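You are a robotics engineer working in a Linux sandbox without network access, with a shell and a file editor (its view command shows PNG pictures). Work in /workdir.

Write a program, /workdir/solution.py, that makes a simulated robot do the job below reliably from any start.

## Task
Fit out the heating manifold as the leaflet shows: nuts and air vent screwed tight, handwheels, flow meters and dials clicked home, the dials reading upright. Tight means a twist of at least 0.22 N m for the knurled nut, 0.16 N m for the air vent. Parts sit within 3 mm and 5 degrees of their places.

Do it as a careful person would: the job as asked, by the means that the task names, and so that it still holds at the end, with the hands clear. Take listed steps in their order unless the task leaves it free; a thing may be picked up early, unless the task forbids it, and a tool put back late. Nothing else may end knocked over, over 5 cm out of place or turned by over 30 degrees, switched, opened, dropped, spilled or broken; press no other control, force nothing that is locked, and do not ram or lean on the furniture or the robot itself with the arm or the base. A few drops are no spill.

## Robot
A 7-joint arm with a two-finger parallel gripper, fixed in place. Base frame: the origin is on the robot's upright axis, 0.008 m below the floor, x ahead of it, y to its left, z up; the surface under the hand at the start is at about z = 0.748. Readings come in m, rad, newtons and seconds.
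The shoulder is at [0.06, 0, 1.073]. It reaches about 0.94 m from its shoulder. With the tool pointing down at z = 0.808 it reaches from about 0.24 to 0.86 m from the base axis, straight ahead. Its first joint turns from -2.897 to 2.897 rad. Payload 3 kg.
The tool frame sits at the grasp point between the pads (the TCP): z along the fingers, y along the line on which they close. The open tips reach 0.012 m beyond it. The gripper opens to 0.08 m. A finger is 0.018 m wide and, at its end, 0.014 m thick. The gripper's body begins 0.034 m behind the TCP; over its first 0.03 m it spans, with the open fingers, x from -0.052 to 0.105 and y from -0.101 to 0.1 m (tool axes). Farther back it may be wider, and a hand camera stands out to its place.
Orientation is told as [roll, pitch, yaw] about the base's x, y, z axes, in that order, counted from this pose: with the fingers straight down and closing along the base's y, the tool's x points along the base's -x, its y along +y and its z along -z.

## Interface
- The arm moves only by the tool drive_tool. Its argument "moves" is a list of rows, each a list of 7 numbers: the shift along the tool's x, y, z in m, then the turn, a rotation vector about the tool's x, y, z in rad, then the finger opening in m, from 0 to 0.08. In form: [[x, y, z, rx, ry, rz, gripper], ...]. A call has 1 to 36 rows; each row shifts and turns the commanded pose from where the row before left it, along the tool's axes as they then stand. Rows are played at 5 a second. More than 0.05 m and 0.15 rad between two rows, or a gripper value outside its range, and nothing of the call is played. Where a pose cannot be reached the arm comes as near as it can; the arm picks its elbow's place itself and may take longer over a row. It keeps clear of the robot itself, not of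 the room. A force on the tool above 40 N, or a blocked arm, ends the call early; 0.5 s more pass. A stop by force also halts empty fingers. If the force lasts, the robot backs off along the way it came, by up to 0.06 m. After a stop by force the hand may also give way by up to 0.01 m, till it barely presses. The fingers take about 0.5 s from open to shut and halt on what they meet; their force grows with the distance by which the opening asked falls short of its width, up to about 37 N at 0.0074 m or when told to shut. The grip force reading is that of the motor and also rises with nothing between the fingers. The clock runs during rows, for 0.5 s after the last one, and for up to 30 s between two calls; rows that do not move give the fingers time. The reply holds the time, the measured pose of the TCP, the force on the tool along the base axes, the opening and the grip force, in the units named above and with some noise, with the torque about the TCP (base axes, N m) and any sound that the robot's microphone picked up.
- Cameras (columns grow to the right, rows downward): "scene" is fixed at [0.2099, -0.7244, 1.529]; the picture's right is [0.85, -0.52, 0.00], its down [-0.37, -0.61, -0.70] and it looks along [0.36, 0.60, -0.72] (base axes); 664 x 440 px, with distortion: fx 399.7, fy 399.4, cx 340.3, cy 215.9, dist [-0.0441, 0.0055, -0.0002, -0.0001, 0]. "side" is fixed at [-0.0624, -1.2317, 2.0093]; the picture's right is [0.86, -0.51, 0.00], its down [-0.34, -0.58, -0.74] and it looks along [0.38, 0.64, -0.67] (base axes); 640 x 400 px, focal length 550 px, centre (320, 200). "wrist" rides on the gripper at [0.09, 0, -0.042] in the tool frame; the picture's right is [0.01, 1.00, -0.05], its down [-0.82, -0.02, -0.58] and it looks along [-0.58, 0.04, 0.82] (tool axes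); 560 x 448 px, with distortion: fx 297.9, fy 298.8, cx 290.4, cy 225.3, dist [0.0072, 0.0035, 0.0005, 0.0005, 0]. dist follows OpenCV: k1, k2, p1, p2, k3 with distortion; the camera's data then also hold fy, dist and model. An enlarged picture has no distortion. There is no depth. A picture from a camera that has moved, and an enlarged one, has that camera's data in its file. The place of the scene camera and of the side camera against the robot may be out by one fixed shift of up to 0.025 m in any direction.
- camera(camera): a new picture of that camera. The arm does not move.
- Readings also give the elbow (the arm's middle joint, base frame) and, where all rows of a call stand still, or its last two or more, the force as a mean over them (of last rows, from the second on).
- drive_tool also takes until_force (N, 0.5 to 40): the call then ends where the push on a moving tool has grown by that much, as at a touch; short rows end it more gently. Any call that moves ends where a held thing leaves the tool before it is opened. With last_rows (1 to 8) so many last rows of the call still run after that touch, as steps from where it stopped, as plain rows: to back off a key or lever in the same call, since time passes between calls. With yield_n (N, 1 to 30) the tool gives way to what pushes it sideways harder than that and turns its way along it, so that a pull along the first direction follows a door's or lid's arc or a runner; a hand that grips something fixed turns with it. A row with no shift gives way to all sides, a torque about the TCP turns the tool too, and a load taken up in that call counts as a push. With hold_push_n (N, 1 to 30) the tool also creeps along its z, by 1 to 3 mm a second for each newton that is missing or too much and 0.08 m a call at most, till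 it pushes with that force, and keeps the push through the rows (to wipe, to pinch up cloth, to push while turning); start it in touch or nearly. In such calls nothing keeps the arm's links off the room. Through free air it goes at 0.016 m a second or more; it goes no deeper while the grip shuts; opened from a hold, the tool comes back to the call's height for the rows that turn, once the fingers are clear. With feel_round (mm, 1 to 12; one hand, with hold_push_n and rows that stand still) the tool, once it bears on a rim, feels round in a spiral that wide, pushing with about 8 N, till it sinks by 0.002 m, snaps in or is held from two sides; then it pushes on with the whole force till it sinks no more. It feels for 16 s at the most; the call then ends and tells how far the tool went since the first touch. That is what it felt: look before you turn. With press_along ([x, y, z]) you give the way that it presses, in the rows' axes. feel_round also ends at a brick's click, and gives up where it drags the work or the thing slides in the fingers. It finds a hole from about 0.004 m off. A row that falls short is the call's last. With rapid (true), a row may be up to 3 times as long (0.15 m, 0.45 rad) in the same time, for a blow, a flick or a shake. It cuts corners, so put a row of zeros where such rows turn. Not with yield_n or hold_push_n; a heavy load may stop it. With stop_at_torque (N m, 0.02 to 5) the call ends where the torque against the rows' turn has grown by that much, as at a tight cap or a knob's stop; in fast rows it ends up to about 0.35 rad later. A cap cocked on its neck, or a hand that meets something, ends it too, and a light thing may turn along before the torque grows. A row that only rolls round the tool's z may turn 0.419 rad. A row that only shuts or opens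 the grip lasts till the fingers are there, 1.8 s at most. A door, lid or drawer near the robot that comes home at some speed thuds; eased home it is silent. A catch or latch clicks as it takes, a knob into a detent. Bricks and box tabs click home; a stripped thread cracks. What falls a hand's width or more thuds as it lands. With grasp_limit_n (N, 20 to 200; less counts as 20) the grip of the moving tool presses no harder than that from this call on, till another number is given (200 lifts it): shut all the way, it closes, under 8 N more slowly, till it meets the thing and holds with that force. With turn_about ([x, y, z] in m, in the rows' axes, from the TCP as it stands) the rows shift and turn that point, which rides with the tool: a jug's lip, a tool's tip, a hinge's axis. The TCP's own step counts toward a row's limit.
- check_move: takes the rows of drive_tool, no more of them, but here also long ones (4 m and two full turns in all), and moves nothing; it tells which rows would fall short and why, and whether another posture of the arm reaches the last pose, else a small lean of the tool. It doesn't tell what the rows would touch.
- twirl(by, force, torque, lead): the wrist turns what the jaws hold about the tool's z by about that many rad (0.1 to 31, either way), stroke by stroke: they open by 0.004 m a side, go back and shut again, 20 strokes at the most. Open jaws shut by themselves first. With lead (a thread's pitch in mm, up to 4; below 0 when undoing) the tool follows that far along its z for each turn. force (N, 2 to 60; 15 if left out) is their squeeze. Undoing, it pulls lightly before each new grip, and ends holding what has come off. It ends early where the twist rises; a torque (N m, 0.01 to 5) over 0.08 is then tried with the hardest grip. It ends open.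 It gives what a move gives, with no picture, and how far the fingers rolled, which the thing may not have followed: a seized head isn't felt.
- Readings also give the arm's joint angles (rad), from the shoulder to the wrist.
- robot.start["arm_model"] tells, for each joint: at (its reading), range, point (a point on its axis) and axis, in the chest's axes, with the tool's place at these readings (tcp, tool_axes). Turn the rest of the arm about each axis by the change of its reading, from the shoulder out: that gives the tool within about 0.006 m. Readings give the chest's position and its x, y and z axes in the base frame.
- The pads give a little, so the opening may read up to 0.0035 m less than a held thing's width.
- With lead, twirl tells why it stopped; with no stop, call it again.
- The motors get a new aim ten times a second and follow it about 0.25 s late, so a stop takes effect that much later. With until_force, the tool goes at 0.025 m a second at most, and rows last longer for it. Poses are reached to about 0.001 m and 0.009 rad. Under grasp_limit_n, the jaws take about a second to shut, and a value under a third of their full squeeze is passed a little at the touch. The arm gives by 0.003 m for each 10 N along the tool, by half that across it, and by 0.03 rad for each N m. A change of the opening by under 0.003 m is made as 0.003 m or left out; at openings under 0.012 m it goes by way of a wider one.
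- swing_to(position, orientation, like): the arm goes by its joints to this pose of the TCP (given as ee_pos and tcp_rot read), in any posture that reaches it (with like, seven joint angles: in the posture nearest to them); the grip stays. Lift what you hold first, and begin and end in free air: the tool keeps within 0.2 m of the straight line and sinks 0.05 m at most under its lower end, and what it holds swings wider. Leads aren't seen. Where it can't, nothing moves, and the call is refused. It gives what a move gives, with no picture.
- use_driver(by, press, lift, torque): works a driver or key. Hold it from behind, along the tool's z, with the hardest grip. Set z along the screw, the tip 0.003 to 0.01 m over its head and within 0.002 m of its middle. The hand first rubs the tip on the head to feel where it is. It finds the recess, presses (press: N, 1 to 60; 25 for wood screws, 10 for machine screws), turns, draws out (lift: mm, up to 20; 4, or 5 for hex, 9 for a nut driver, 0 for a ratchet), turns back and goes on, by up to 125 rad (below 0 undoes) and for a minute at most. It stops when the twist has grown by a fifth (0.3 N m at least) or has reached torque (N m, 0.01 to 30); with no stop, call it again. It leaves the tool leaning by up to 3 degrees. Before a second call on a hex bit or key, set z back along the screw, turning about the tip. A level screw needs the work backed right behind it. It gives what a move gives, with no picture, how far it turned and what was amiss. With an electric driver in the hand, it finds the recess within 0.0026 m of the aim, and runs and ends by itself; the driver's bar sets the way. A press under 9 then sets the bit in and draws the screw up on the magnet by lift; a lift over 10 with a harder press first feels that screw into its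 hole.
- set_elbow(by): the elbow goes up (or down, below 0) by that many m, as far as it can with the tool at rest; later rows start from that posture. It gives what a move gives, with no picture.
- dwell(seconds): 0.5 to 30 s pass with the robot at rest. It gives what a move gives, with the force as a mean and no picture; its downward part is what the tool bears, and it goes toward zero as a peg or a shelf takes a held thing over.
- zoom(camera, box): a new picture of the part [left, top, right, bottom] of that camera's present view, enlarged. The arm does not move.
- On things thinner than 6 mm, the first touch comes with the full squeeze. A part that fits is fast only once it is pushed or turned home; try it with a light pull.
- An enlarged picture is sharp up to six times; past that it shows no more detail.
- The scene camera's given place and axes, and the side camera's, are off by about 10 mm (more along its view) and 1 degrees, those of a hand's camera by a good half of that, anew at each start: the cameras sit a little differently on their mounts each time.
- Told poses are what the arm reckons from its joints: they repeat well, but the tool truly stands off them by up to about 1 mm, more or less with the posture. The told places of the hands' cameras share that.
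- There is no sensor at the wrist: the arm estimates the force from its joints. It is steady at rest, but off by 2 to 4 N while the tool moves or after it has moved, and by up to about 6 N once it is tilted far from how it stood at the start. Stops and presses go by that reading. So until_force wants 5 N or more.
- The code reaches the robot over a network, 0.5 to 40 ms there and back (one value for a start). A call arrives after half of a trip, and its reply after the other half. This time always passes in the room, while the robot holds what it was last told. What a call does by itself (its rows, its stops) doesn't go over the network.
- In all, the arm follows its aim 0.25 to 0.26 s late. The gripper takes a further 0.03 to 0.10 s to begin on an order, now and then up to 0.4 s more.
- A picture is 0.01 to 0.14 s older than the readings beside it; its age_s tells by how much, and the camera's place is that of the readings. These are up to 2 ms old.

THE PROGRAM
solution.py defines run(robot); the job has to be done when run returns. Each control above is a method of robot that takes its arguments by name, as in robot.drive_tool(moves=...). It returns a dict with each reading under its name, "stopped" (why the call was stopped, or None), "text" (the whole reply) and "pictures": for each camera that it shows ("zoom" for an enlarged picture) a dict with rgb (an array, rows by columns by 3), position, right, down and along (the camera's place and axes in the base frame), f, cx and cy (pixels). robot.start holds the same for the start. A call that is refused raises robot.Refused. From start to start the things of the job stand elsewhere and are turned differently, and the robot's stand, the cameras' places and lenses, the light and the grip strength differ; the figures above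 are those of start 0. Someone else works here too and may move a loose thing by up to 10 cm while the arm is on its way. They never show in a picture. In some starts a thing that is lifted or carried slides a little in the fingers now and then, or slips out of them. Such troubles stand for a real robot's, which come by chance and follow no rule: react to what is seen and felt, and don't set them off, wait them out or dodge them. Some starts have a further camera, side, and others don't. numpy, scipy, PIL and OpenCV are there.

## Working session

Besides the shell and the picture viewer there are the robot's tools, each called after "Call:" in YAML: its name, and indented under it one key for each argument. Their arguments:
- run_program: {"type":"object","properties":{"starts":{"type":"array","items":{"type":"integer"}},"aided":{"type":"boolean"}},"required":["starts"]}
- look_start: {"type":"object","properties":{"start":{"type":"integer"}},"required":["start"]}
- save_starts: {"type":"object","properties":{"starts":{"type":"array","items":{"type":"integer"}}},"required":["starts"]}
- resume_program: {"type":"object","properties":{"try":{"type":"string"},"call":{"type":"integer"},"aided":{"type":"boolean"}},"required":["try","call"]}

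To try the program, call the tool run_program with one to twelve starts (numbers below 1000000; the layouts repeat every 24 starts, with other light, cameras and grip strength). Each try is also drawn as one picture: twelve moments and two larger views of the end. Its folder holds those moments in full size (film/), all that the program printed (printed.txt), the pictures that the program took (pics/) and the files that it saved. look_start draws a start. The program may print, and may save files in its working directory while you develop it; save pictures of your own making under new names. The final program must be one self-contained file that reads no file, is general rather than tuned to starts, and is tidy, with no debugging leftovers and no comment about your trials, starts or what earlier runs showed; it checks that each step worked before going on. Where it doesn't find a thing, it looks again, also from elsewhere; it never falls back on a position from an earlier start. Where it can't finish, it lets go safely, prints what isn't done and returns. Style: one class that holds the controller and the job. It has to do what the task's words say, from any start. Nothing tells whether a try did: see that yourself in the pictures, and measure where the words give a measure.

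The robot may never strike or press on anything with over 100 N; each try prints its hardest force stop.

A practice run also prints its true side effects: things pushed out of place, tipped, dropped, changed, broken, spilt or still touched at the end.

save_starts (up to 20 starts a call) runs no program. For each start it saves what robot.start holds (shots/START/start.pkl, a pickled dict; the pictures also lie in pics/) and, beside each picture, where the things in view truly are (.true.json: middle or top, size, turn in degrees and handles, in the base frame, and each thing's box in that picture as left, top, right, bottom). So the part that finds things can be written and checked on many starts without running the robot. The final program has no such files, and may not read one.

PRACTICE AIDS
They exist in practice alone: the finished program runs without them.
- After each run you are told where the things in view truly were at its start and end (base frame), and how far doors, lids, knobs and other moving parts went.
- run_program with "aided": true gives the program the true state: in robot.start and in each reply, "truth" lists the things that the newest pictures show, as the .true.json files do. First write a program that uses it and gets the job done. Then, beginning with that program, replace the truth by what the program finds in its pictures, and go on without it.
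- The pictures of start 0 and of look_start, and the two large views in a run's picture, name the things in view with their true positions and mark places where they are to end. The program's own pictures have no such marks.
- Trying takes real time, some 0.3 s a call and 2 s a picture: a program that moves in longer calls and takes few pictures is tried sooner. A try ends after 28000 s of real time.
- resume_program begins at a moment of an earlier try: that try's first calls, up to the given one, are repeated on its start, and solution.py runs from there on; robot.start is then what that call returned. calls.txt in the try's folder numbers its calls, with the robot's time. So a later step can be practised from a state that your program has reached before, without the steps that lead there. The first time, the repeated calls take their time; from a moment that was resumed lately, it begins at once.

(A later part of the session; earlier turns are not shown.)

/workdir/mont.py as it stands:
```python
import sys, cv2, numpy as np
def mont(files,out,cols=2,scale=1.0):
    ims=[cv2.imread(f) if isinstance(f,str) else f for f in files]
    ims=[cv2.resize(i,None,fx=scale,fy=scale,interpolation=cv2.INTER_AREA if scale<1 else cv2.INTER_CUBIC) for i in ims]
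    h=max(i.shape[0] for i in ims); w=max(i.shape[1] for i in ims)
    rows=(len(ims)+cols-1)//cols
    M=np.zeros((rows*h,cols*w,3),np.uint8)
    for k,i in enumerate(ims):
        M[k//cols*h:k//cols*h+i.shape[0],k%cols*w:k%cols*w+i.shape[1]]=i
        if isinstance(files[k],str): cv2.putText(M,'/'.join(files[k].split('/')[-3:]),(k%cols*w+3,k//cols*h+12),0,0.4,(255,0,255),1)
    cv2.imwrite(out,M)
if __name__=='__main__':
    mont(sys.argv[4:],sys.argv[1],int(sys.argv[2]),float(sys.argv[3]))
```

View /workdir/tmp/a.png

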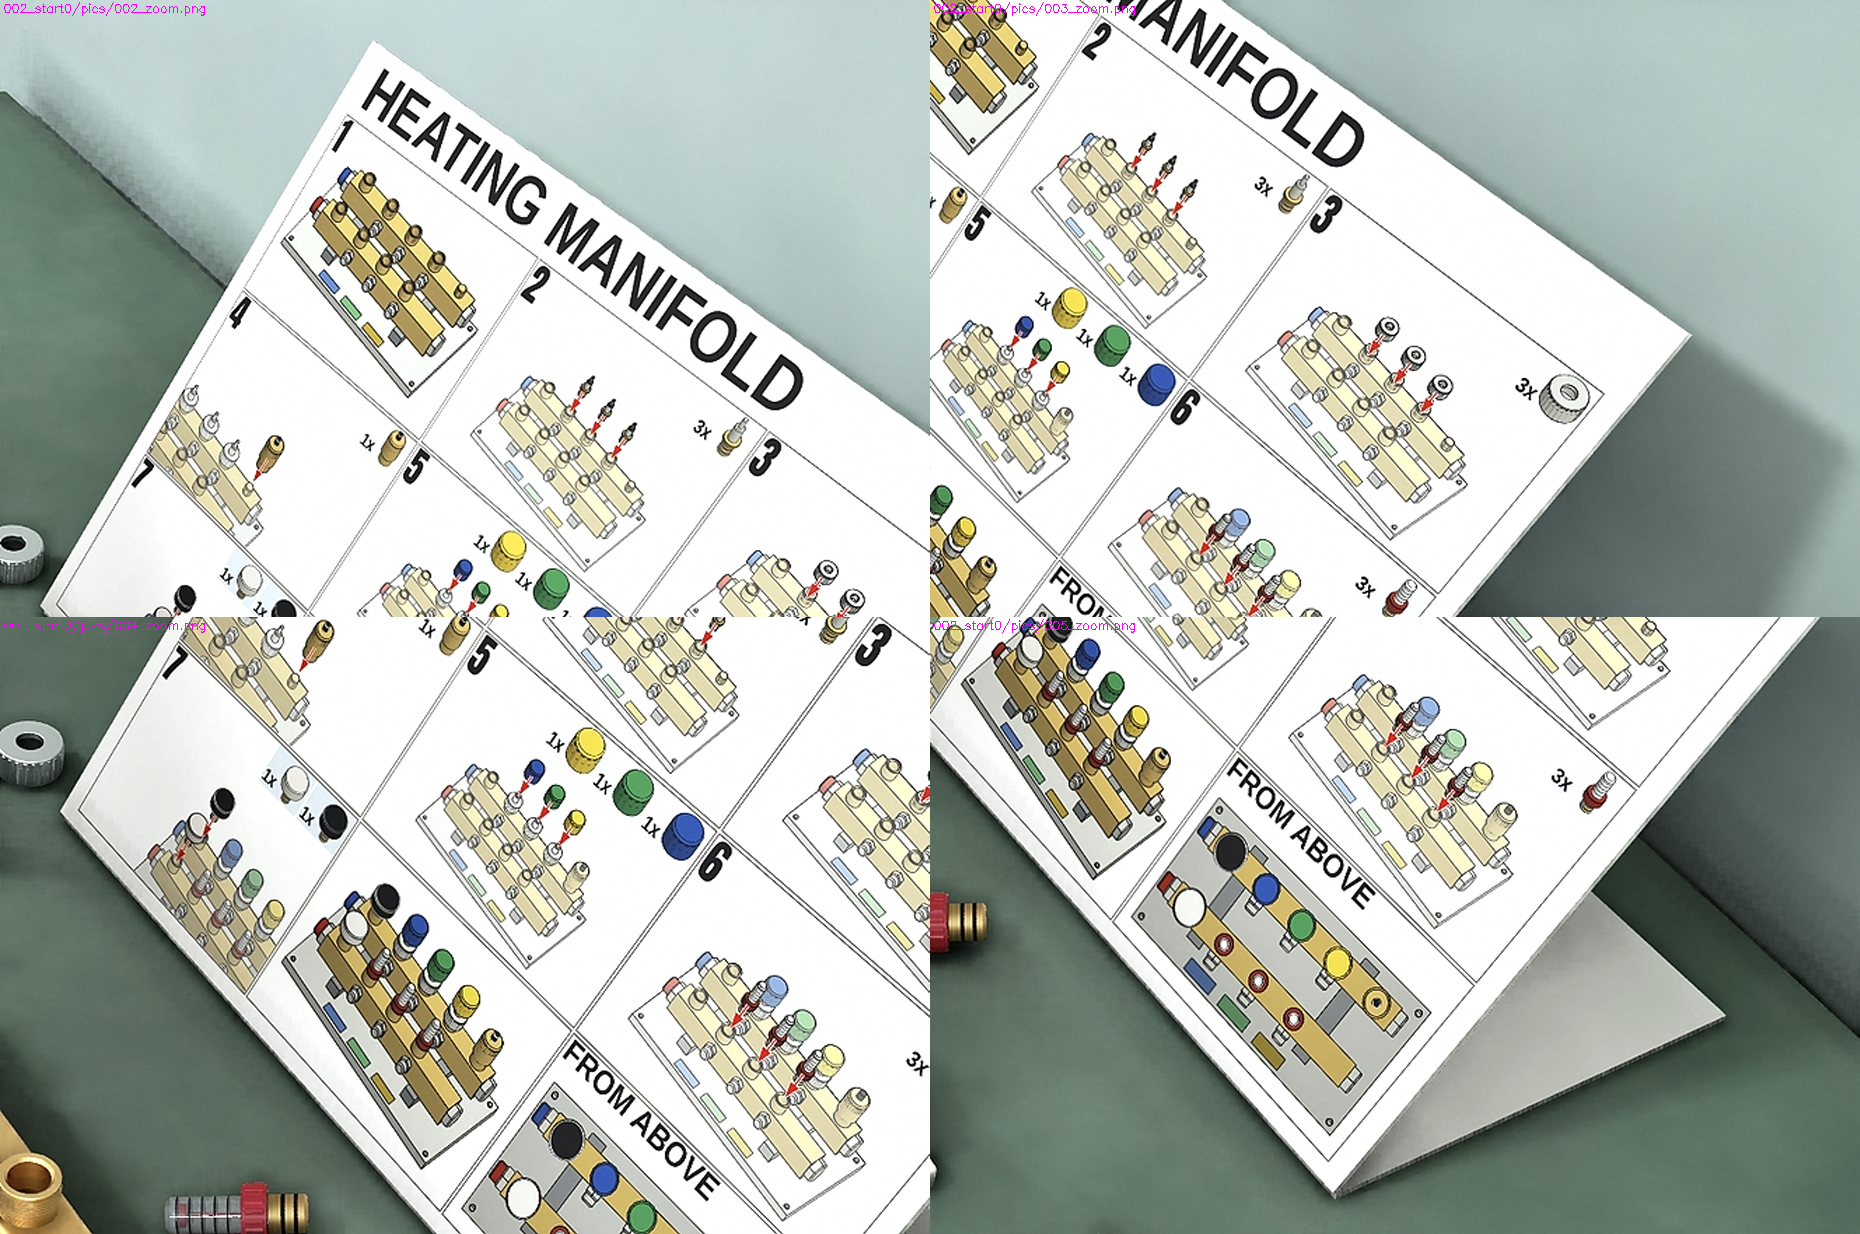

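View /workdir/tmp/b.png

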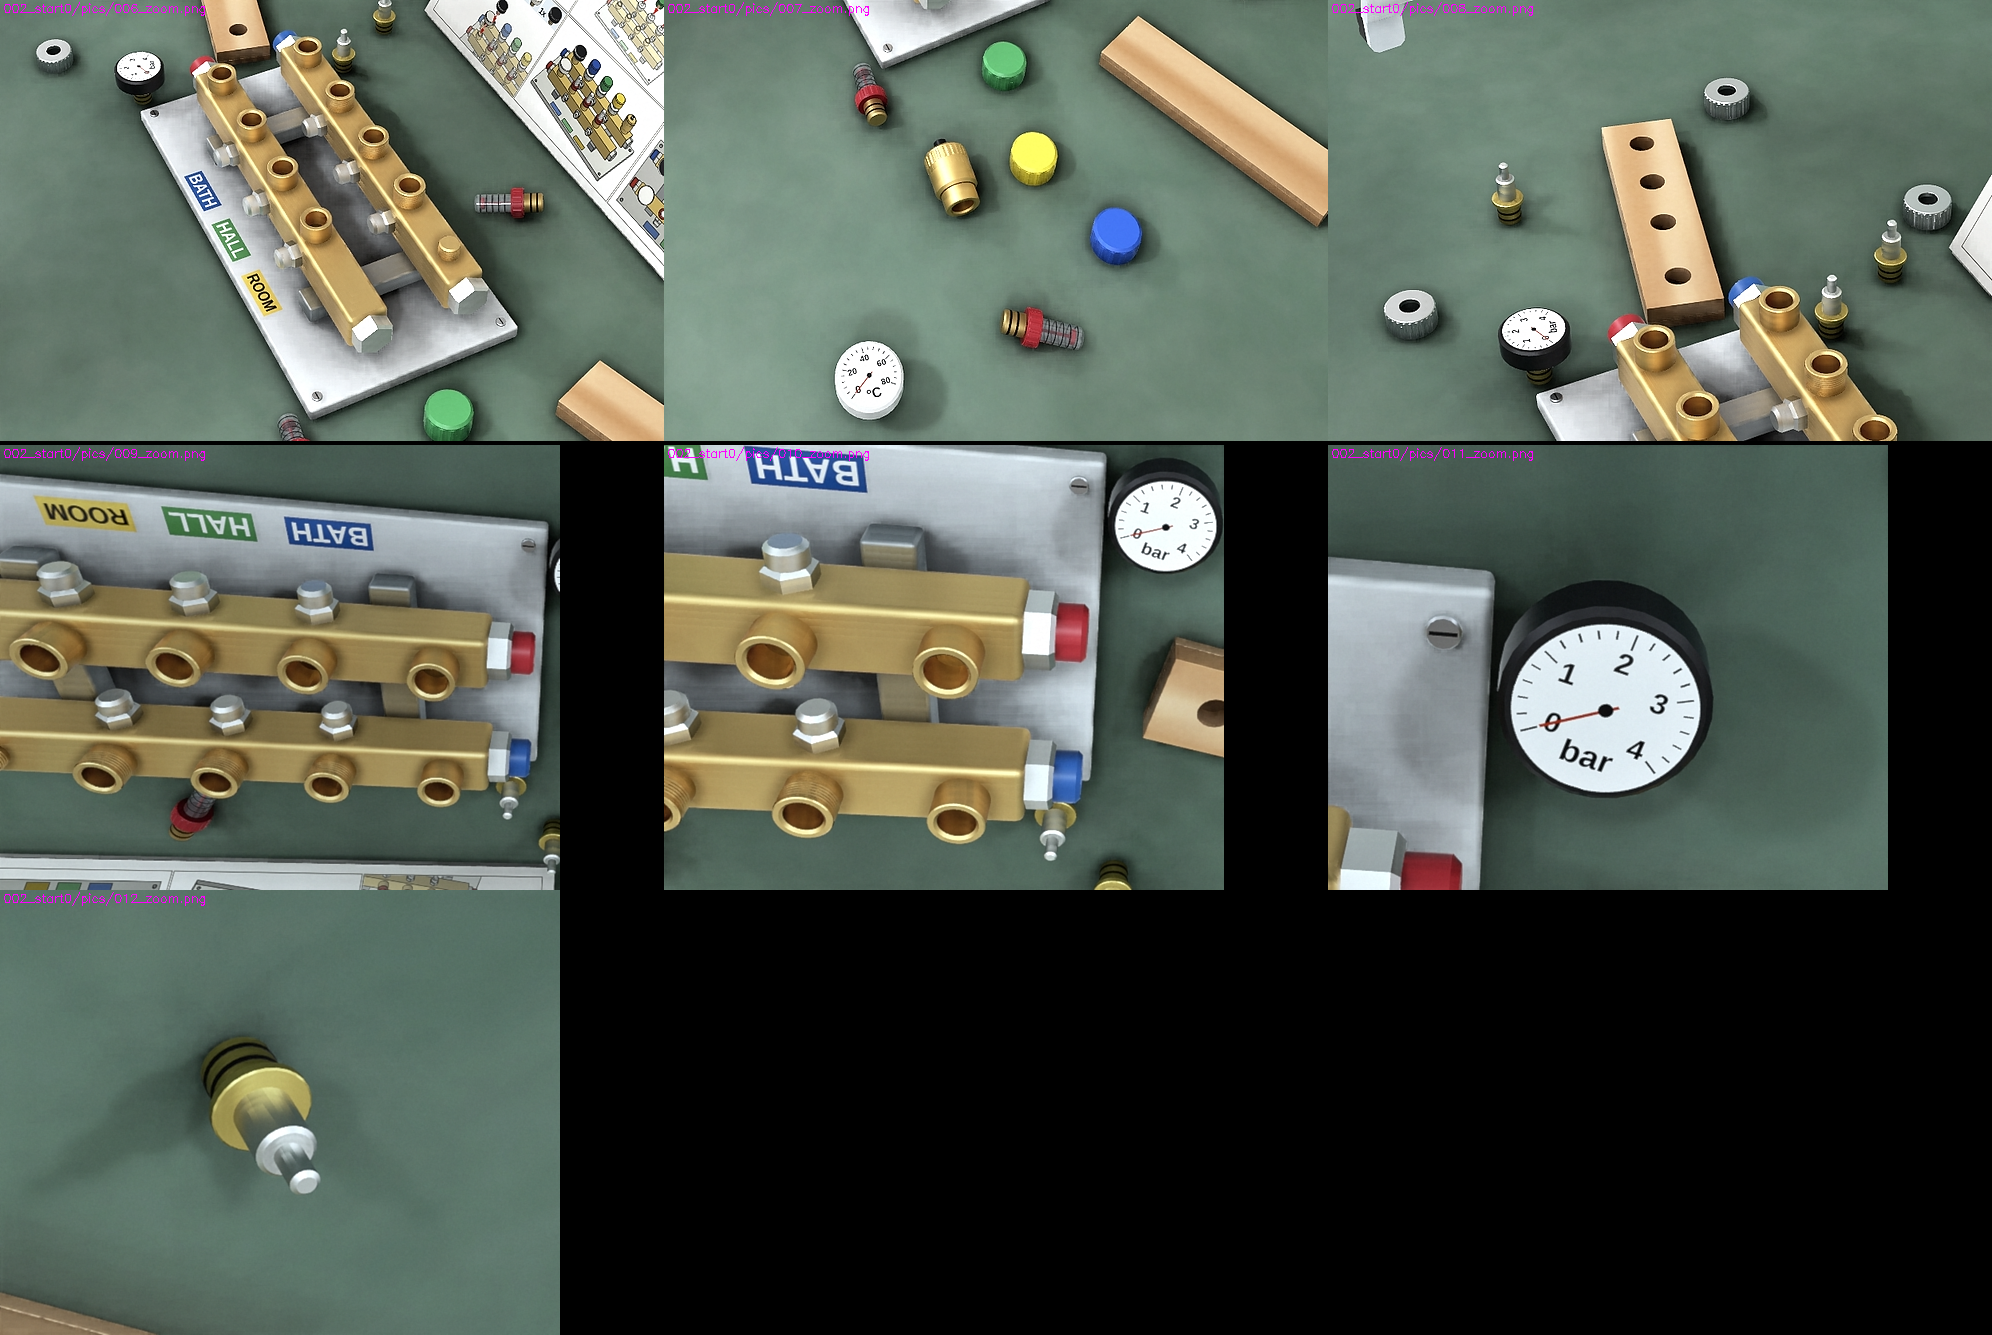

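View /workdir/runs/002_start0/film.png

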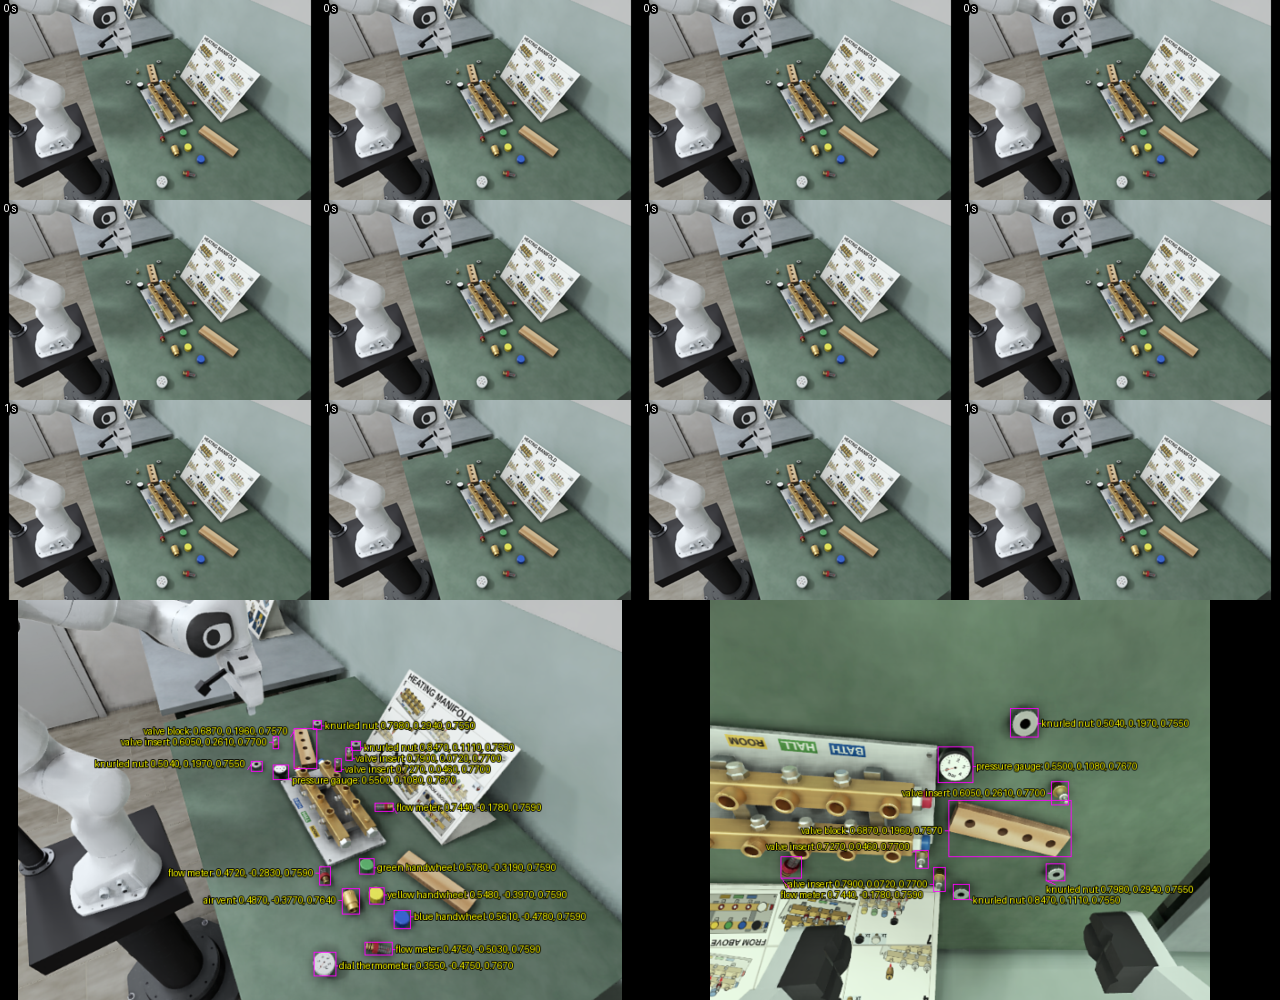

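```bash
cd /workdir; cat > truth.py <<'E'
import json,glob,pickle,sys
import numpy as np
def things(s):
    out=[]
    for f in sorted(glob.glob(f'shots/{s}/pics/*.true.json')):
        for t in json.load(open(f))['things']:
            if not any(o['name']==t['name'] and o.get('centre')==t.get('centre') for o in out): out.append(t)
    return out
if __name__=='__main__':
  for s in map(int,sys.argv[1:]):
    d=pickle.load(open(f'shots/{s}/start.pkl','rb'))
    w=d['pictures']['wrist']
    print('==',s,d['ee_pos'],d['tcp_rot'],d['joint angles'],d['chest position'],list(d['pictures']),w['rgb'].shape,w['f'],w['dist'])
    for t in things(s):
        print('  ',t['name'][:14],t.get('centre'),t['size'],t['yaw'],t['tilt'],[k for k in t if k not in('name','centre','size','yaw','tilt','foot_top_z','box')] or '')
E
python3 truth.py 1 2 3 4 5
```

```text
== 1 [0.4093, 0.0403, 1.0243] [0.0, 0.002, 0.002] [0.106, -0.559, 0.009, 2.742, 0.007, 0.96, 0.108] [0.0001, -0.0, 1.0728] ['scene', 'wrist', 'side'] (448, 560, 3) 293.4 [-0.0007 -0.0117 -0.0019 -0.0009  0.    ]
   valve insert [0.787, 0.322, 0.764] [0.02, 0.02, 0.043] -65.0 0 
   valve insert [0.599, 0.379, 0.764] [0.02, 0.02, 0.043] 126.0 0 
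   valve insert [0.752, 0.378, 0.764] [0.02, 0.02, 0.043] -39.0 0 
   knurled nut [0.773, 0.259, 0.75] [0.03, 0.03, 0.014] 62.0 0 
   knurled nut [0.575, 0.551, 0.75] [0.03, 0.03, 0.014] -128.0 0 
   knurled nut [0.488, 0.337, 0.75] [0.03, 0.03, 0.014] -116.0 0 
   blue handwheel [0.492, -0.118, 0.753] [0.032, 0.032, 0.021] -90.0 0 
   green handwhee [0.62, -0.113, 0.753] [0.032, 0.032, 0.021] -105.0 0 
   yellow handwhe [0.587, -0.182, 0.753] [0.032, 0.032, 0.021] -74.0 0 
   flow meter [0.883, -0.254, 0.753] [0.023, 0.023, 0.052] 47.0 99 
   flow meter [0.809, 0.018, 0.753] [0.023, 0.023, 0.052] -82.0 99 
   flow meter [0.886, -0.204, 0.753] [0.023, 0.023, 0.052] -104.0 99 
   pressure gauge [0.773, 0.139, 0.761] [0.041, 0.041, 0.037] 21.0 0 
   dial thermomet [0.54, -0.266, 0.761] [0.041, 0.041, 0.037] 102.0 0 
   air vent [0.461, -0.246, 0.758] [0.03, 0.03, 0.052] -92.0 90 
== 2 [0.4016, 0.0881, 1.1038] [0.002, -0.002, -0.002] [0.232, -0.642, 0.017, 2.59, 0.012, 1.192, 0.241] [-0.0002, 0.0001, 1.0729] ['scene', 'wrist', 'side'] (448, 560, 3) 275.8 [ 0.054  -0.0151 -0.0004  0.0014  0.    ]
   valve insert [0.646, 0.242, 0.761] [0.022, 0.022, 0.048] -124.0 0 
   valve insert [0.831, 0.191, 0.761] [0.022, 0.022, 0.048] 76.0 0 
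   valve insert [0.839, 0.281, 0.761] [0.022, 0.022, 0.048] 36.0 0 
   knurled nut [0.629, -0.188, 0.744] [0.034, 0.034, 0.016] 9.0 0 
   knurled nut [0.511, 0.086, 0.744] [0.034, 0.034, 0.016] 93.0 0 
   knurled nut [0.628, 0.391, 0.744] [0.034, 0.034, 0.016] -176.0 0 
   blue handwheel [0.765, 0.141, 0.748] [0.036, 0.036, 0.023] -59.0 0 
   green handwhee [0.639, -0.26, 0.748] [0.036, 0.036, 0.023] -90.0 0 
   yellow handwhe [0.656, -0.348, 0.748] [0.036, 0.036, 0.023] -66.0 0 
   flow meter [0.849, -0.35, 0.749] [0.025, 0.025, 0.059] -36.0 99 
   flow meter [0.57, -0.334, 0.749] [0.025, 0.025, 0.059] -153.0 99 
   flow meter [0.536, -0.443, 0.749] [0.025, 0.025, 0.059] 1.0 99 
   pressure gauge [0.562, 0.289, 0.757] [0.046, 0.046, 0.042] -63.0 0 
   dial thermomet [0.863, -0.239, 0.757] [0.046, 0.046, 0.042] -174.0 0 
   air vent [0.506, -0.229, 0.753] [0.034, 0.034, 0.058] -106.0 90 
== 3 [0.1056, 0.3591, 1.0642] [0.0, 0.0, 0.0] [1.34, -0.578, 0.098, 2.646, 0.061, 1.07, 1.395] [0.0, 0.0, 1.0731] ['scene', 'wrist', 'side'] (448, 560, 3) 281.5 [-0.0018  0.0079  0.0016 -0.0014  0.    ]
   valve insert [0.337, 0.813, 0.768] [0.022, 0.022, 0.047] -133.0 0 
   valve insert [0.277, 0.443, 0.768] [0.022, 0.022, 0.047] 141.0 0 
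   valve insert [0.512, 0.653, 0.768] [0.022, 0.022, 0.047] -135.0 0 
   knurled nut [0.599, 0.567, 0.752] [0.033, 0.033, 0.016] 74.0 0 
   knurled nut [0.721, 0.199, 0.752] [0.033, 0.033, 0.016] -39.0 0 
   knurled nut [0.193, 0.574, 0.752] [0.033, 0.033, 0.016] 4.0 0 
   blue handwheel [0.177, 0.702, 0.756] [0.035, 0.035, 0.023] -50.0 0 
   green handwhee [0.722, 0.115, 0.756] [0.035, 0.035, 0.023] -14.0 0 
   yellow handwhe [0.687, 0.259, 0.756] [0.035, 0.035, 0.023] -45.0 0 
   flow meter [0.72, 0.457, 0.756] [0.025, 0.025, 0.057] 34.0 99 
   flow meter [0.901, 0.085, 0.756] [0.025, 0.025, 0.057] -7.0 99 
   flow meter [0.773, -0.025, 0.756] [0.025, 0.025, 0.057] -42.0 99 
   pressure gauge [0.468, 0.763, 0.765] [0.046, 0.046, 0.041] -168.0 0 
   dial thermomet [0.455, 0.344, 0.765] [0.046, 0.046, 0.041] -11.0 0 
   air vent [0.644, 0.187, 0.761] [0.033, 0.033, 0.057] 31.0 90 
== 4 [0.3705, -0.3135, 1.0842] [-0.002, 0.0, 0.0] [0.091, -0.485, -0.799, 2.375, -0.377, 1.147, -0.485] [0.0001, 0.0, 1.073] ['scene', 'wrist', 'side'] (448, 560, 3) 279.5 [ 0.0553 -0.019   0.0007  0.0007  0.    ]
   valve insert [0.836, 0.417, 0.756] [0.02, 0.02, 0.044] -88.0 0 
   valve insert [0.736, 0.138, 0.756] [0.02, 0.02, 0.044] 135.0 0 
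   valve insert [0.581, 0.414, 0.756] [0.02, 0.02, 0.044] -106.0 0 
   knurled nut [0.488, 0.005, 0.741] [0.031, 0.031, 0.015] 179.0 0 
   knurled nut [0.473, -0.073, 0.741] [0.031, 0.031, 0.015] -3.0 0 
   knurled nut [0.73, 0.247, 0.741] [0.031, 0.031, 0.015] -53.0 0 
   blue handwheel [0.61, -0.162, 0.745] [0.033, 0.033, 0.021] -97.0 0 
   green handwhee [0.57, -0.217, 0.745] [0.033, 0.033, 0.021] -101.0 0 
   yellow handwhe [0.587, 0.356, 0.745] [0.033, 0.033, 0.021] -110.0 0 
   flow meter [0.837, -0.255, 0.745] [0.023, 0.023, 0.054] -91.0 99 
   flow meter [0.513, -0.14, 0.745] [0.023, 0.023, 0.054] -114.0 99 
   flow meter [0.745, -0.052, 0.745] [0.023, 0.023, 0.054] 99.0 99 
   pressure gauge [0.502, 0.161, 0.753] [0.043, 0.043, 0.038] -50.0 0 
   dial thermomet [0.44, -0.283, 0.753] [0.043, 0.043, 0.038] -4.0 0 
   air vent [0.425, -0.169, 0.749] [0.031, 0.031, 0.053] -140.0 90 
== 5 [0.3532, 0.1491, 1.1029] [0.0, 0.0, 0.0] [0.435, -0.726, 0.031, 2.648, 0.023, 1.22, 0.45] [-0.0001, -0.0001, 1.073] ['scene', 'wrist', 'side'] (448, 560, 3) 312.8 [ 0.018  -0.0244  0.0011  0.0007  0.    ]
   valve insert [0.612, 0.554, 0.77] [0.022, 0.022, 0.047] -56.0 0 
   valve insert [0.803, 0.135, 0.77] [0.022, 0.022, 0.047] 119.0 0 
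   valve insert [0.525, 0.519, 0.77] [0.022, 0.022, 0.047] -139.0 0 
   knurled nut [0.574, 0.45, 0.754] [0.033, 0.033, 0.016] 59.0 0 
   knurled nut [0.761, 0.292, 0.754] [0.033, 0.033, 0.016] -74.0 0 
   knurled nut [0.439, 0.309, 0.754] [0.033, 0.033, 0.016] 49.0 0 
   blue handwheel [0.622, -0.149, 0.757] [0.035, 0.035, 0.023] -100.0 0 
   green handwhee [0.531, -0.141, 0.757] [0.035, 0.035, 0.023] -63.0 0 
   yellow handwhe [0.554, -0.211, 0.757] [0.035, 0.035, 0.023] -102.0 0 
   flow meter [0.702, -0.232, 0.758] [0.025, 0.025, 0.057] 42.0 99 
   flow meter [0.61, -0.342, 0.758] [0.025, 0.025, 0.057] 87.0 99 
   flow meter [0.87, -0.096, 0.758] [0.025, 0.025, 0.057] -107.0 99 
   pressure gauge [0.502, 0.234, 0.766] [0.046, 0.046, 0.041] -91.0 0 
   dial thermomet [0.467, -0.065, 0.766] [0.046, 0.046, 0.041] -123.0 0 
   air vent [0.87, -0.303, 0.763] [0.033, 0.033, 0.057] -14.0 90 
```

```bash
cd /workdir; python3 - <<'E'
from truth import *
for s in range(12):
    d=pickle.load(open(f'shots/{s}/start.pkl','rb'))
    w=d['pictures']['wrist']; sc=d['pictures']['scene']
    T=things(s)
    print('==',s,d['ee_pos'],'wrist',np.round(w['position']-d['ee_pos'],4),w['along'],w['f'],w['rgb'].shape,'scene',sc['position'],sc['f'],sc['rgb'].shape,len(T))
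    print('   ',' '.join(f"{t['name'].split()[-1][:4]}:{np.hypot(*t['centre'][:2]):.2f}/{t['tilt']}" for t in T), [t['size'] for t in T if t['name']=='air vent'])
E
python3 mont.py tmp/a.png 4 0.85 shots/{0,1,2,3,4,5,6,7,8,9,10,11}/pics/000_wrist.png
```

```text
== 0 [0.4745, 0.1125, 1.0521] wrist [-0.0889  0.0004  0.0426] [ 0.5755  0.0436 -0.8166] 297.9 (448, 560, 3) scene [ 0.2099 -0.7244  1.529 ] 399.7 (440, 664, 3) 16
    inse:0.73/0 inse:0.79/0 inse:0.66/0 nut:0.85/0 nut:0.54/0 nut:0.85/0 hand:0.74/0 hand:0.66/0 hand:0.68/0 mete:0.55/99 mete:0.76/99 mete:0.69/99 gaug:0.56/0 ther:0.59/0 vent:0.62/90 bloc:0.71/0 [[0.032, 0.032, 0.055]]
== 1 [0.4093, 0.0403, 1.0243] wrist [-0.0923  0.0029  0.0467] [ 0.5216  0.0155 -0.8531] 293.4 (448, 560, 3) scene [ 0.4693 -0.7099  1.4532] 524.7 (440, 664, 3) 15
    inse:0.85/0 inse:0.71/0 inse:0.84/0 nut:0.82/0 nut:0.80/0 nut:0.59/0 hand:0.51/0 hand:0.63/0 hand:0.61/0 mete:0.92/99 mete:0.81/99 mete:0.91/99 gaug:0.79/0 ther:0.60/0 vent:0.52/90 [[0.03, 0.03, 0.052]]
== 2 [0.4016, 0.0881, 1.1038] wrist [-0.0902 -0.0044  0.045 ] [ 0.4875 -0.0703 -0.8703] 275.8 (448, 560, 3) scene [ 0.0653 -0.8381  1.6874] 596.7 (440, 664, 3) 15
    inse:0.69/0 inse:0.85/0 inse:0.88/0 nut:0.66/0 nut:0.52/0 nut:0.74/0 hand:0.78/0 hand:0.69/0 hand:0.74/0 mete:0.92/99 mete:0.66/99 mete:0.70/99 gaug:0.63/0 ther:0.90/0 vent:0.56/90 [[0.034, 0.034, 0.058]]
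== 3 [0.1056, 0.3591, 1.0642] wrist [-0.0891 -0.0057  0.0444] [ 0.599  -0.0256 -0.8003] 281.5 (448, 560, 3) scene [ 0.5957 -0.4519  1.435 ] 452.3 (440, 664, 3) 15
    inse:0.88/0 inse:0.52/0 inse:0.83/0 nut:0.82/0 nut:0.75/0 nut:0.61/0 hand:0.72/0 hand:0.73/0 hand:0.73/0 mete:0.85/99 mete:0.91/99 mete:0.77/99 gaug:0.90/0 ther:0.57/0 vent:0.67/90 [[0.033, 0.033, 0.057]]
== 4 [0.3705, -0.3135, 1.0842] wrist [-0.0915 -0.0006  0.0466] [ 0.5648  0.0048 -0.8252] 279.5 (448, 560, 3) scene [0.3315 0.7716 1.4454] 498.2 (440, 664, 3) 15
    inse:0.93/0 inse:0.75/0 inse:0.71/0 nut:0.49/0 nut:0.48/0 nut:0.77/0 hand:0.63/0 hand:0.61/0 hand:0.69/0 mete:0.87/99 mete:0.53/99 mete:0.75/99 gaug:0.53/0 ther:0.52/0 vent:0.46/90 [[0.031, 0.031, 0.053]]
== 5 [0.3532, 0.1491, 1.1029] wrist [-0.0871  0.0057  0.0418] [ 0.5966 -0.0459 -0.8013] 312.8 (448, 560, 3) scene [ 0.2426 -0.4764  1.602 ] 443.4 (440, 664, 3) 15
    inse:0.83/0 inse:0.81/0 inse:0.74/0 nut:0.73/0 nut:0.82/0 nut:0.54/0 hand:0.64/0 hand:0.55/0 hand:0.59/0 mete:0.74/99 mete:0.70/99 mete:0.88/99 gaug:0.55/0 ther:0.47/0 vent:0.92/90 [[0.033, 0.033, 0.057]]
== 6 [0.4361, 0.2021, 1.0936] wrist [-0.0905 -0.0019  0.0441] [ 0.53   -0.0265 -0.8476] 322.0 (448, 560, 3) scene [ 0.2784 -0.6147  1.578 ] 452.9 (440, 664, 3) 15
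    inse:0.85/0 inse:0.75/0 inse:0.74/0 nut:0.89/0 nut:0.55/0 nut:0.71/0 hand:0.61/0 hand:0.71/0 hand:0.77/0 mete:0.70/99 mete:0.76/99 mete:0.65/99 gaug:0.94/0 ther:0.76/0 vent:0.92/90 [[0.031, 0.031, 0.053]]
== 7 [0.4365, 0.2117, 1.0278] wrist [-0.0881  0.0054  0.0413] [ 6.058e-01 -2.000e-04 -7.957e-01] 322.6 (448, 560, 3) scene [ 0.2438 -0.668   1.4342] 500.0 (440, 664, 3) 15
    inse:0.84/0 inse:0.54/0 inse:0.58/0 nut:0.54/0 nut:0.82/0 nut:0.45/0 hand:0.72/0 hand:0.49/0 hand:0.56/0 mete:0.55/99 mete:0.76/99 mete:0.79/99 gaug:0.79/0 ther:0.74/0 vent:0.82/90 [[0.031, 0.031, 0.054]]
== 8 [0.3994, -0.2884, 1.0338] wrist [-0.0842  0.0029  0.0465] [ 0.5962  0.028  -0.8023] 289.3 (448, 560, 3) scene [-0.3489 -0.4625  1.4782] 483.8 (440, 664, 3) 15
    inse:0.63/0 inse:0.69/0 inse:0.88/0 nut:0.88/0 nut:0.84/0 nut:0.68/0 hand:0.58/0 hand:0.64/0 hand:0.65/0 mete:0.72/99 mete:0.58/99 mete:0.78/99 gaug:0.73/0 ther:0.60/0 vent:0.66/90 [[0.03, 0.03, 0.052]]
== 9 [0.4378, 0.2087, 1.0854] wrist [-0.08   -0.0007  0.039 ] [ 0.4911 -0.0343 -0.8704] 317.8 (448, 560, 3) scene [ 0.3187 -0.7638  1.6253] 433.6 (440, 664, 3) 15
    inse:0.60/0 inse:0.72/0 inse:0.82/0 nut:0.54/0 nut:0.49/0 nut:0.63/0 hand:0.78/0 hand:0.60/0 hand:0.64/0 mete:0.81/99 mete:0.82/99 mete:0.80/99 gaug:0.74/0 ther:0.53/0 vent:0.89/90 [[0.03, 0.03, 0.051]]
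== 10 [0.3891, 0.2897, 1.0273] wrist [-0.0878  0.0016  0.0454] [ 0.5596  0.0208 -0.8285] 297.0 (448, 560, 3) scene [ 0.1546 -0.8232  1.4088] 509.8 (440, 664, 3) 16
    inse:0.49/0 inse:0.59/0 inse:0.67/0 nut:0.89/0 nut:0.45/0 nut:0.81/0 hand:0.76/0 hand:0.69/0 hand:0.66/0 mete:0.56/99 mete:0.89/99 mete:0.80/99 gaug:0.89/0 ther:0.79/0 vent:0.62/90 bloc:0.76/0 [[0.032, 0.032, 0.055]]
== 11 [0.3943, 0.1135, 1.1106] wrist [-0.0863  0.0014  0.0462] [ 0.5759  0.0539 -0.8158] 288.2 (448, 560, 3) scene [-0.3072  0.5834  1.4447] 485.8 (440, 664, 3) 15
    inse:0.90/0 inse:0.85/0 inse:0.53/0 nut:0.80/0 nut:0.59/0 nut:0.69/0 hand:0.79/0 hand:0.71/0 hand:0.73/0 mete:0.57/99 mete:0.65/99 mete:0.80/99 gaug:0.58/0 ther:0.65/0 vent:0.89/90 [[0.032, 0.032, 0.054]]
```

View /workdir/tmp/a.png

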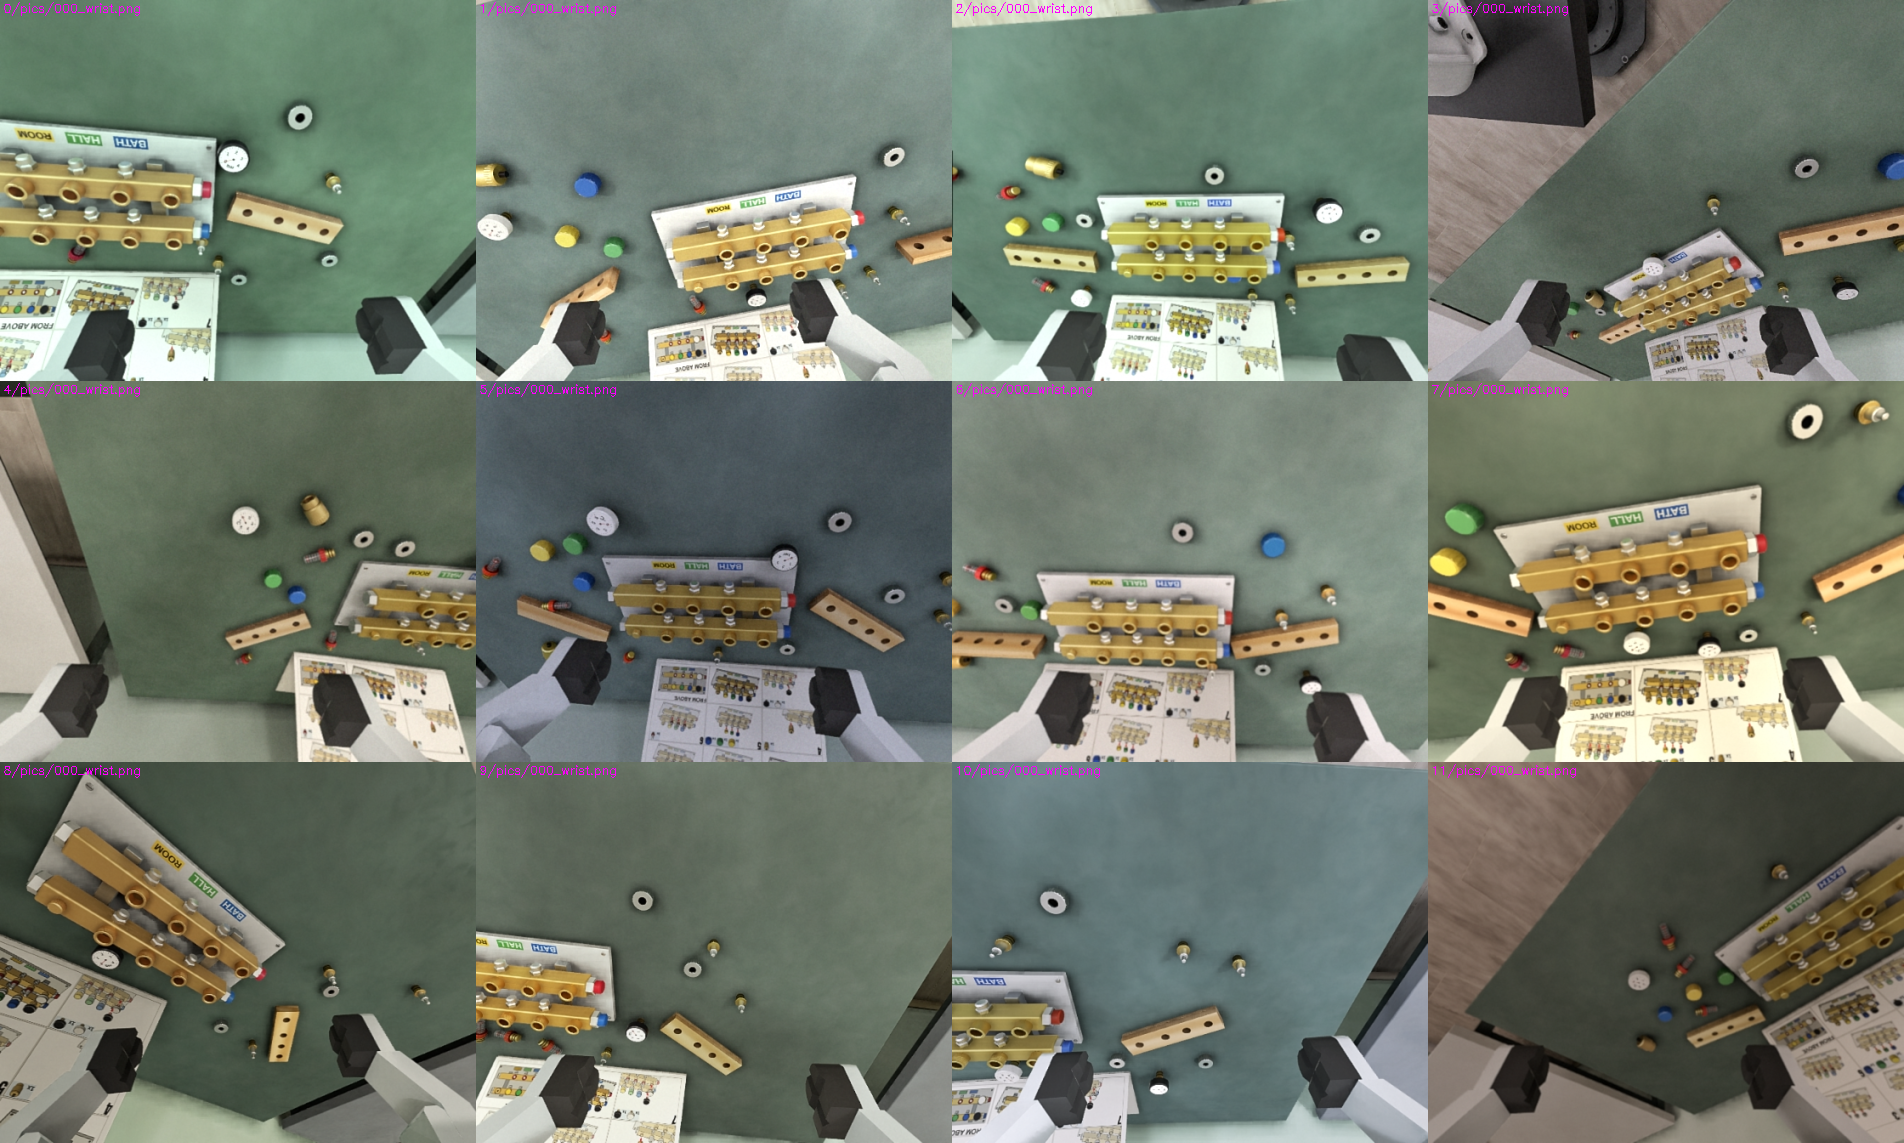

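Call:
save_starts:
  starts: [24,25,26,27,28,29,30,31,32,33,34,35]

```text
shots/24: start.pkl, pics/000_scene.true.json, pics/000_wrist.true.json, pics/000_side.true.json
shots/25: start.pkl, pics/000_scene.true.json, pics/000_wrist.true.json, pics/000_side.true.json
shots/26: start.pkl, pics/000_scene.true.json, pics/000_wrist.true.json, pics/000_side.true.json
shots/27: start.pkl, pics/000_scene.true.json, pics/000_wrist.true.json, pics/000_side.true.json
shots/28: start.pkl, pics/000_scene.true.json, pics/000_wrist.true.json, pics/000_side.true.json
shots/29: start.pkl, pics/000_scene.true.json, pics/000_wrist.true.json, pics/000_side.true.json
shots/30: start.pkl, pics/000_scene.true.json, pics/000_wrist.true.json, pics/000_side.true.json
shots/31: start.pkl, pics/000_scene.true.json, pics/000_wrist.true.json, pics/000_side.true.json
shots/32: start.pkl, pics/000_scene.true.json, pics/000_wrist.true.json, pics/000_side.true.json
shots/33: start.pkl, pics/000_scene.true.json, pics/000_wrist.true.json, pics/000_side.true.json
shots/34: start.pkl, pics/000_scene.true.json, pics/000_wrist.true.json, pics/000_side.true.json
shots/35: start.pkl, pics/000_scene.true.json, pics/000_wrist.true.json, pics/000_side.true.json
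```

```bash
cd /workdir; python3 - <<'E'
from truth import *
for s in range(24,36):
    d=pickle.load(open(f'shots/{s}/start.pkl','rb'))
    w=d['pictures']['wrist']; sc=d['pictures']['scene']
    T=things(s)
    print('==',s,d['ee_pos'],'wrist',np.round(w['position']-d['ee_pos'],4),w['along'],w['f'],'scene',sc['position'],sc['f'],len(T))
    print('   ',' '.join(f"{t['name'].split()[-1][:4]}:{np.hypot(*t['centre'][:2]):.2f}/{t['tilt']}" for t in T), [t['size'] for t in T if t['name']=='air vent'])
E
python3 mont.py tmp/a.png 4 0.72 shots/{24..35}/pics/000_scene.png
```

```text
== 24 [0.4558, -0.2575, 1.1185] wrist [-0.09    0.0001  0.0454] [ 0.5621 -0.0558 -0.8252] 325.8 scene [0.4315 0.47   1.6615] 453.3 15
    inse:0.73/0 inse:0.79/0 inse:0.66/0 nut:0.85/0 nut:0.54/0 nut:0.85/0 hand:0.74/0 hand:0.66/0 hand:0.68/0 mete:0.55/99 mete:0.76/99 mete:0.69/99 gaug:0.56/0 ther:0.59/0 vent:0.62/90 [[0.032, 0.032, 0.055]]
== 25 [0.4312, 0.0745, 1.0957] wrist [-0.0851  0.0024  0.0477] [ 0.6302  0.0424 -0.7753] 328.0 scene [-0.0042  0.7473  1.4618] 521.5 15
    inse:0.85/0 inse:0.71/0 inse:0.84/0 nut:0.82/0 nut:0.80/0 nut:0.59/0 hand:0.51/0 hand:0.63/0 hand:0.61/0 mete:0.92/99 mete:0.81/99 mete:0.91/99 gaug:0.79/0 ther:0.60/0 vent:0.52/90 [[0.03, 0.03, 0.052]]
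== 26 [0.4573, -0.1617, 1.0454] wrist [-0.0922  0.0014  0.0445] [ 0.5193  0.0655 -0.8522] 328.6 scene [0.2125 0.6368 1.8913] 557.4 16
    inse:0.69/0 inse:0.85/0 inse:0.88/0 nut:0.66/0 nut:0.52/0 nut:0.74/0 hand:0.78/0 hand:0.69/0 hand:0.74/0 mete:0.92/99 mete:0.66/99 mete:0.70/99 gaug:0.63/0 ther:0.90/0 vent:0.56/90 bloc:0.81/0 [[0.034, 0.034, 0.058]]
== 27 [0.3781, 0.3004, 1.1009] wrist [-0.0868  0.0039  0.0436] [ 0.4927 -0.0058 -0.8702] 300.6 scene [ 0.9427 -0.2884  1.5042] 410.1 15
    inse:0.88/0 inse:0.52/0 inse:0.83/0 nut:0.82/0 nut:0.75/0 nut:0.61/0 hand:0.72/0 hand:0.73/0 hand:0.73/0 mete:0.85/99 mete:0.91/99 mete:0.77/99 gaug:0.90/0 ther:0.57/0 vent:0.67/90 [[0.033, 0.033, 0.057]]
== 28 [0.3881, 0.3911, 1.0335] wrist [-0.0873  0.0053  0.0457] [ 0.5663  0.0414 -0.8231] 292.7 scene [ 0.2544 -0.3591  1.6719] 400.3 16
    inse:0.93/0 inse:0.75/0 inse:0.71/0 nut:0.49/0 nut:0.48/0 nut:0.77/0 hand:0.63/0 hand:0.61/0 hand:0.69/0 mete:0.87/99 mete:0.53/99 mete:0.75/99 gaug:0.53/0 ther:0.52/0 vent:0.46/90 bloc:0.83/0 [[0.031, 0.031, 0.053]]
== 29 [0.4302, 0.2252, 1.0609] wrist [-0.0916  0.0025  0.0465] [ 0.6123 -0.0531 -0.7889] 274.4 scene [ 0.4501 -0.534   1.633 ] 409.6 16
    inse:0.83/0 inse:0.81/0 inse:0.74/0 nut:0.73/0 nut:0.82/0 nut:0.54/0 hand:0.64/0 hand:0.55/0 hand:0.59/0 mete:0.74/99 mete:0.70/99 mete:0.88/99 gaug:0.55/0 ther:0.47/0 vent:0.92/90 bloc:0.77/0 [[0.033, 0.033, 0.057]]
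== 30 [0.3921, 0.1228, 1.0968] wrist [-0.091   0.0008  0.0467] [ 0.5053 -0.0146 -0.8629] 259.0 scene [ 0.2264 -0.6684  1.9826] 579.1 15
    inse:0.85/0 inse:0.75/0 inse:0.74/0 nut:0.89/0 nut:0.55/0 nut:0.71/0 hand:0.61/0 hand:0.71/0 hand:0.77/0 mete:0.70/99 mete:0.76/99 mete:0.65/99 gaug:0.94/0 ther:0.76/0 vent:0.92/90 [[0.031, 0.031, 0.053]]
== 31 [0.3778, 0.1461, 1.0972] wrist [-0.0908  0.006   0.0432] [ 0.5724  0.0558 -0.8181] 274.6 scene [0.0936 0.7715 1.4509] 521.2 15
    inse:0.84/0 inse:0.54/0 inse:0.58/0 nut:0.54/0 nut:0.82/0 nut:0.45/0 hand:0.72/0 hand:0.49/0 hand:0.56/0 mete:0.55/99 mete:0.76/99 mete:0.79/99 gaug:0.79/0 ther:0.74/0 vent:0.82/90 [[0.031, 0.031, 0.054]]
== 32 [0.4017, -0.2718, 1.03] wrist [-0.0811 -0.0013  0.0411] [ 0.519   0.0119 -0.8547] 316.2 scene [-0.6959 -0.4694  1.5837] 596.7 15
    inse:0.63/0 inse:0.69/0 inse:0.88/0 nut:0.88/0 nut:0.84/0 nut:0.68/0 hand:0.58/0 hand:0.64/0 hand:0.65/0 mete:0.72/99 mete:0.58/99 mete:0.78/99 gaug:0.73/0 ther:0.60/0 vent:0.66/90 [[0.03, 0.03, 0.052]]
== 33 [0.4751, -0.075, 1.1093] wrist [-0.0906  0.0015  0.0454] [ 0.5766 -0.0068 -0.8171] 329.9 scene [0.237  0.4447 1.5518] 515.7 15
    inse:0.60/0 inse:0.72/0 inse:0.82/0 nut:0.54/0 nut:0.49/0 nut:0.63/0 hand:0.78/0 hand:0.60/0 hand:0.64/0 mete:0.81/99 mete:0.82/99 mete:0.80/99 gaug:0.74/0 ther:0.53/0 vent:0.89/90 [[0.03, 0.03, 0.051]]
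== 34 [0.3234, -0.2625, 1.0187] wrist [-0.0861 -0.0031  0.0424] [ 0.5948  0.04   -0.8029] 264.3 scene [0.0875 0.5651 1.4607] 533.2 15
    inse:0.49/0 inse:0.59/0 inse:0.67/0 nut:0.89/0 nut:0.45/0 nut:0.81/0 hand:0.76/0 hand:0.69/0 hand:0.66/0 mete:0.56/99 mete:0.89/99 mete:0.80/99 gaug:0.89/0 ther:0.79/0 vent:0.62/90 [[0.032, 0.032, 0.055]]
== 35 [0.151, 0.3983, 1.0557] wrist [-0.0887 -0.0057  0.0405] [ 0.63   -0.0327 -0.7759] 305.1 scene [ 0.7794 -0.379   2.0045] 549.3 15
    inse:0.90/0 inse:0.85/0 inse:0.53/0 nut:0.80/0 nut:0.59/0 nut:0.69/0 hand:0.79/0 hand:0.71/0 hand:0.73/0 mete:0.57/99 mete:0.65/99 mete:0.80/99 gaug:0.58/0 ther:0.65/0 vent:0.89/90 [[0.032, 0.032, 0.054]]
```

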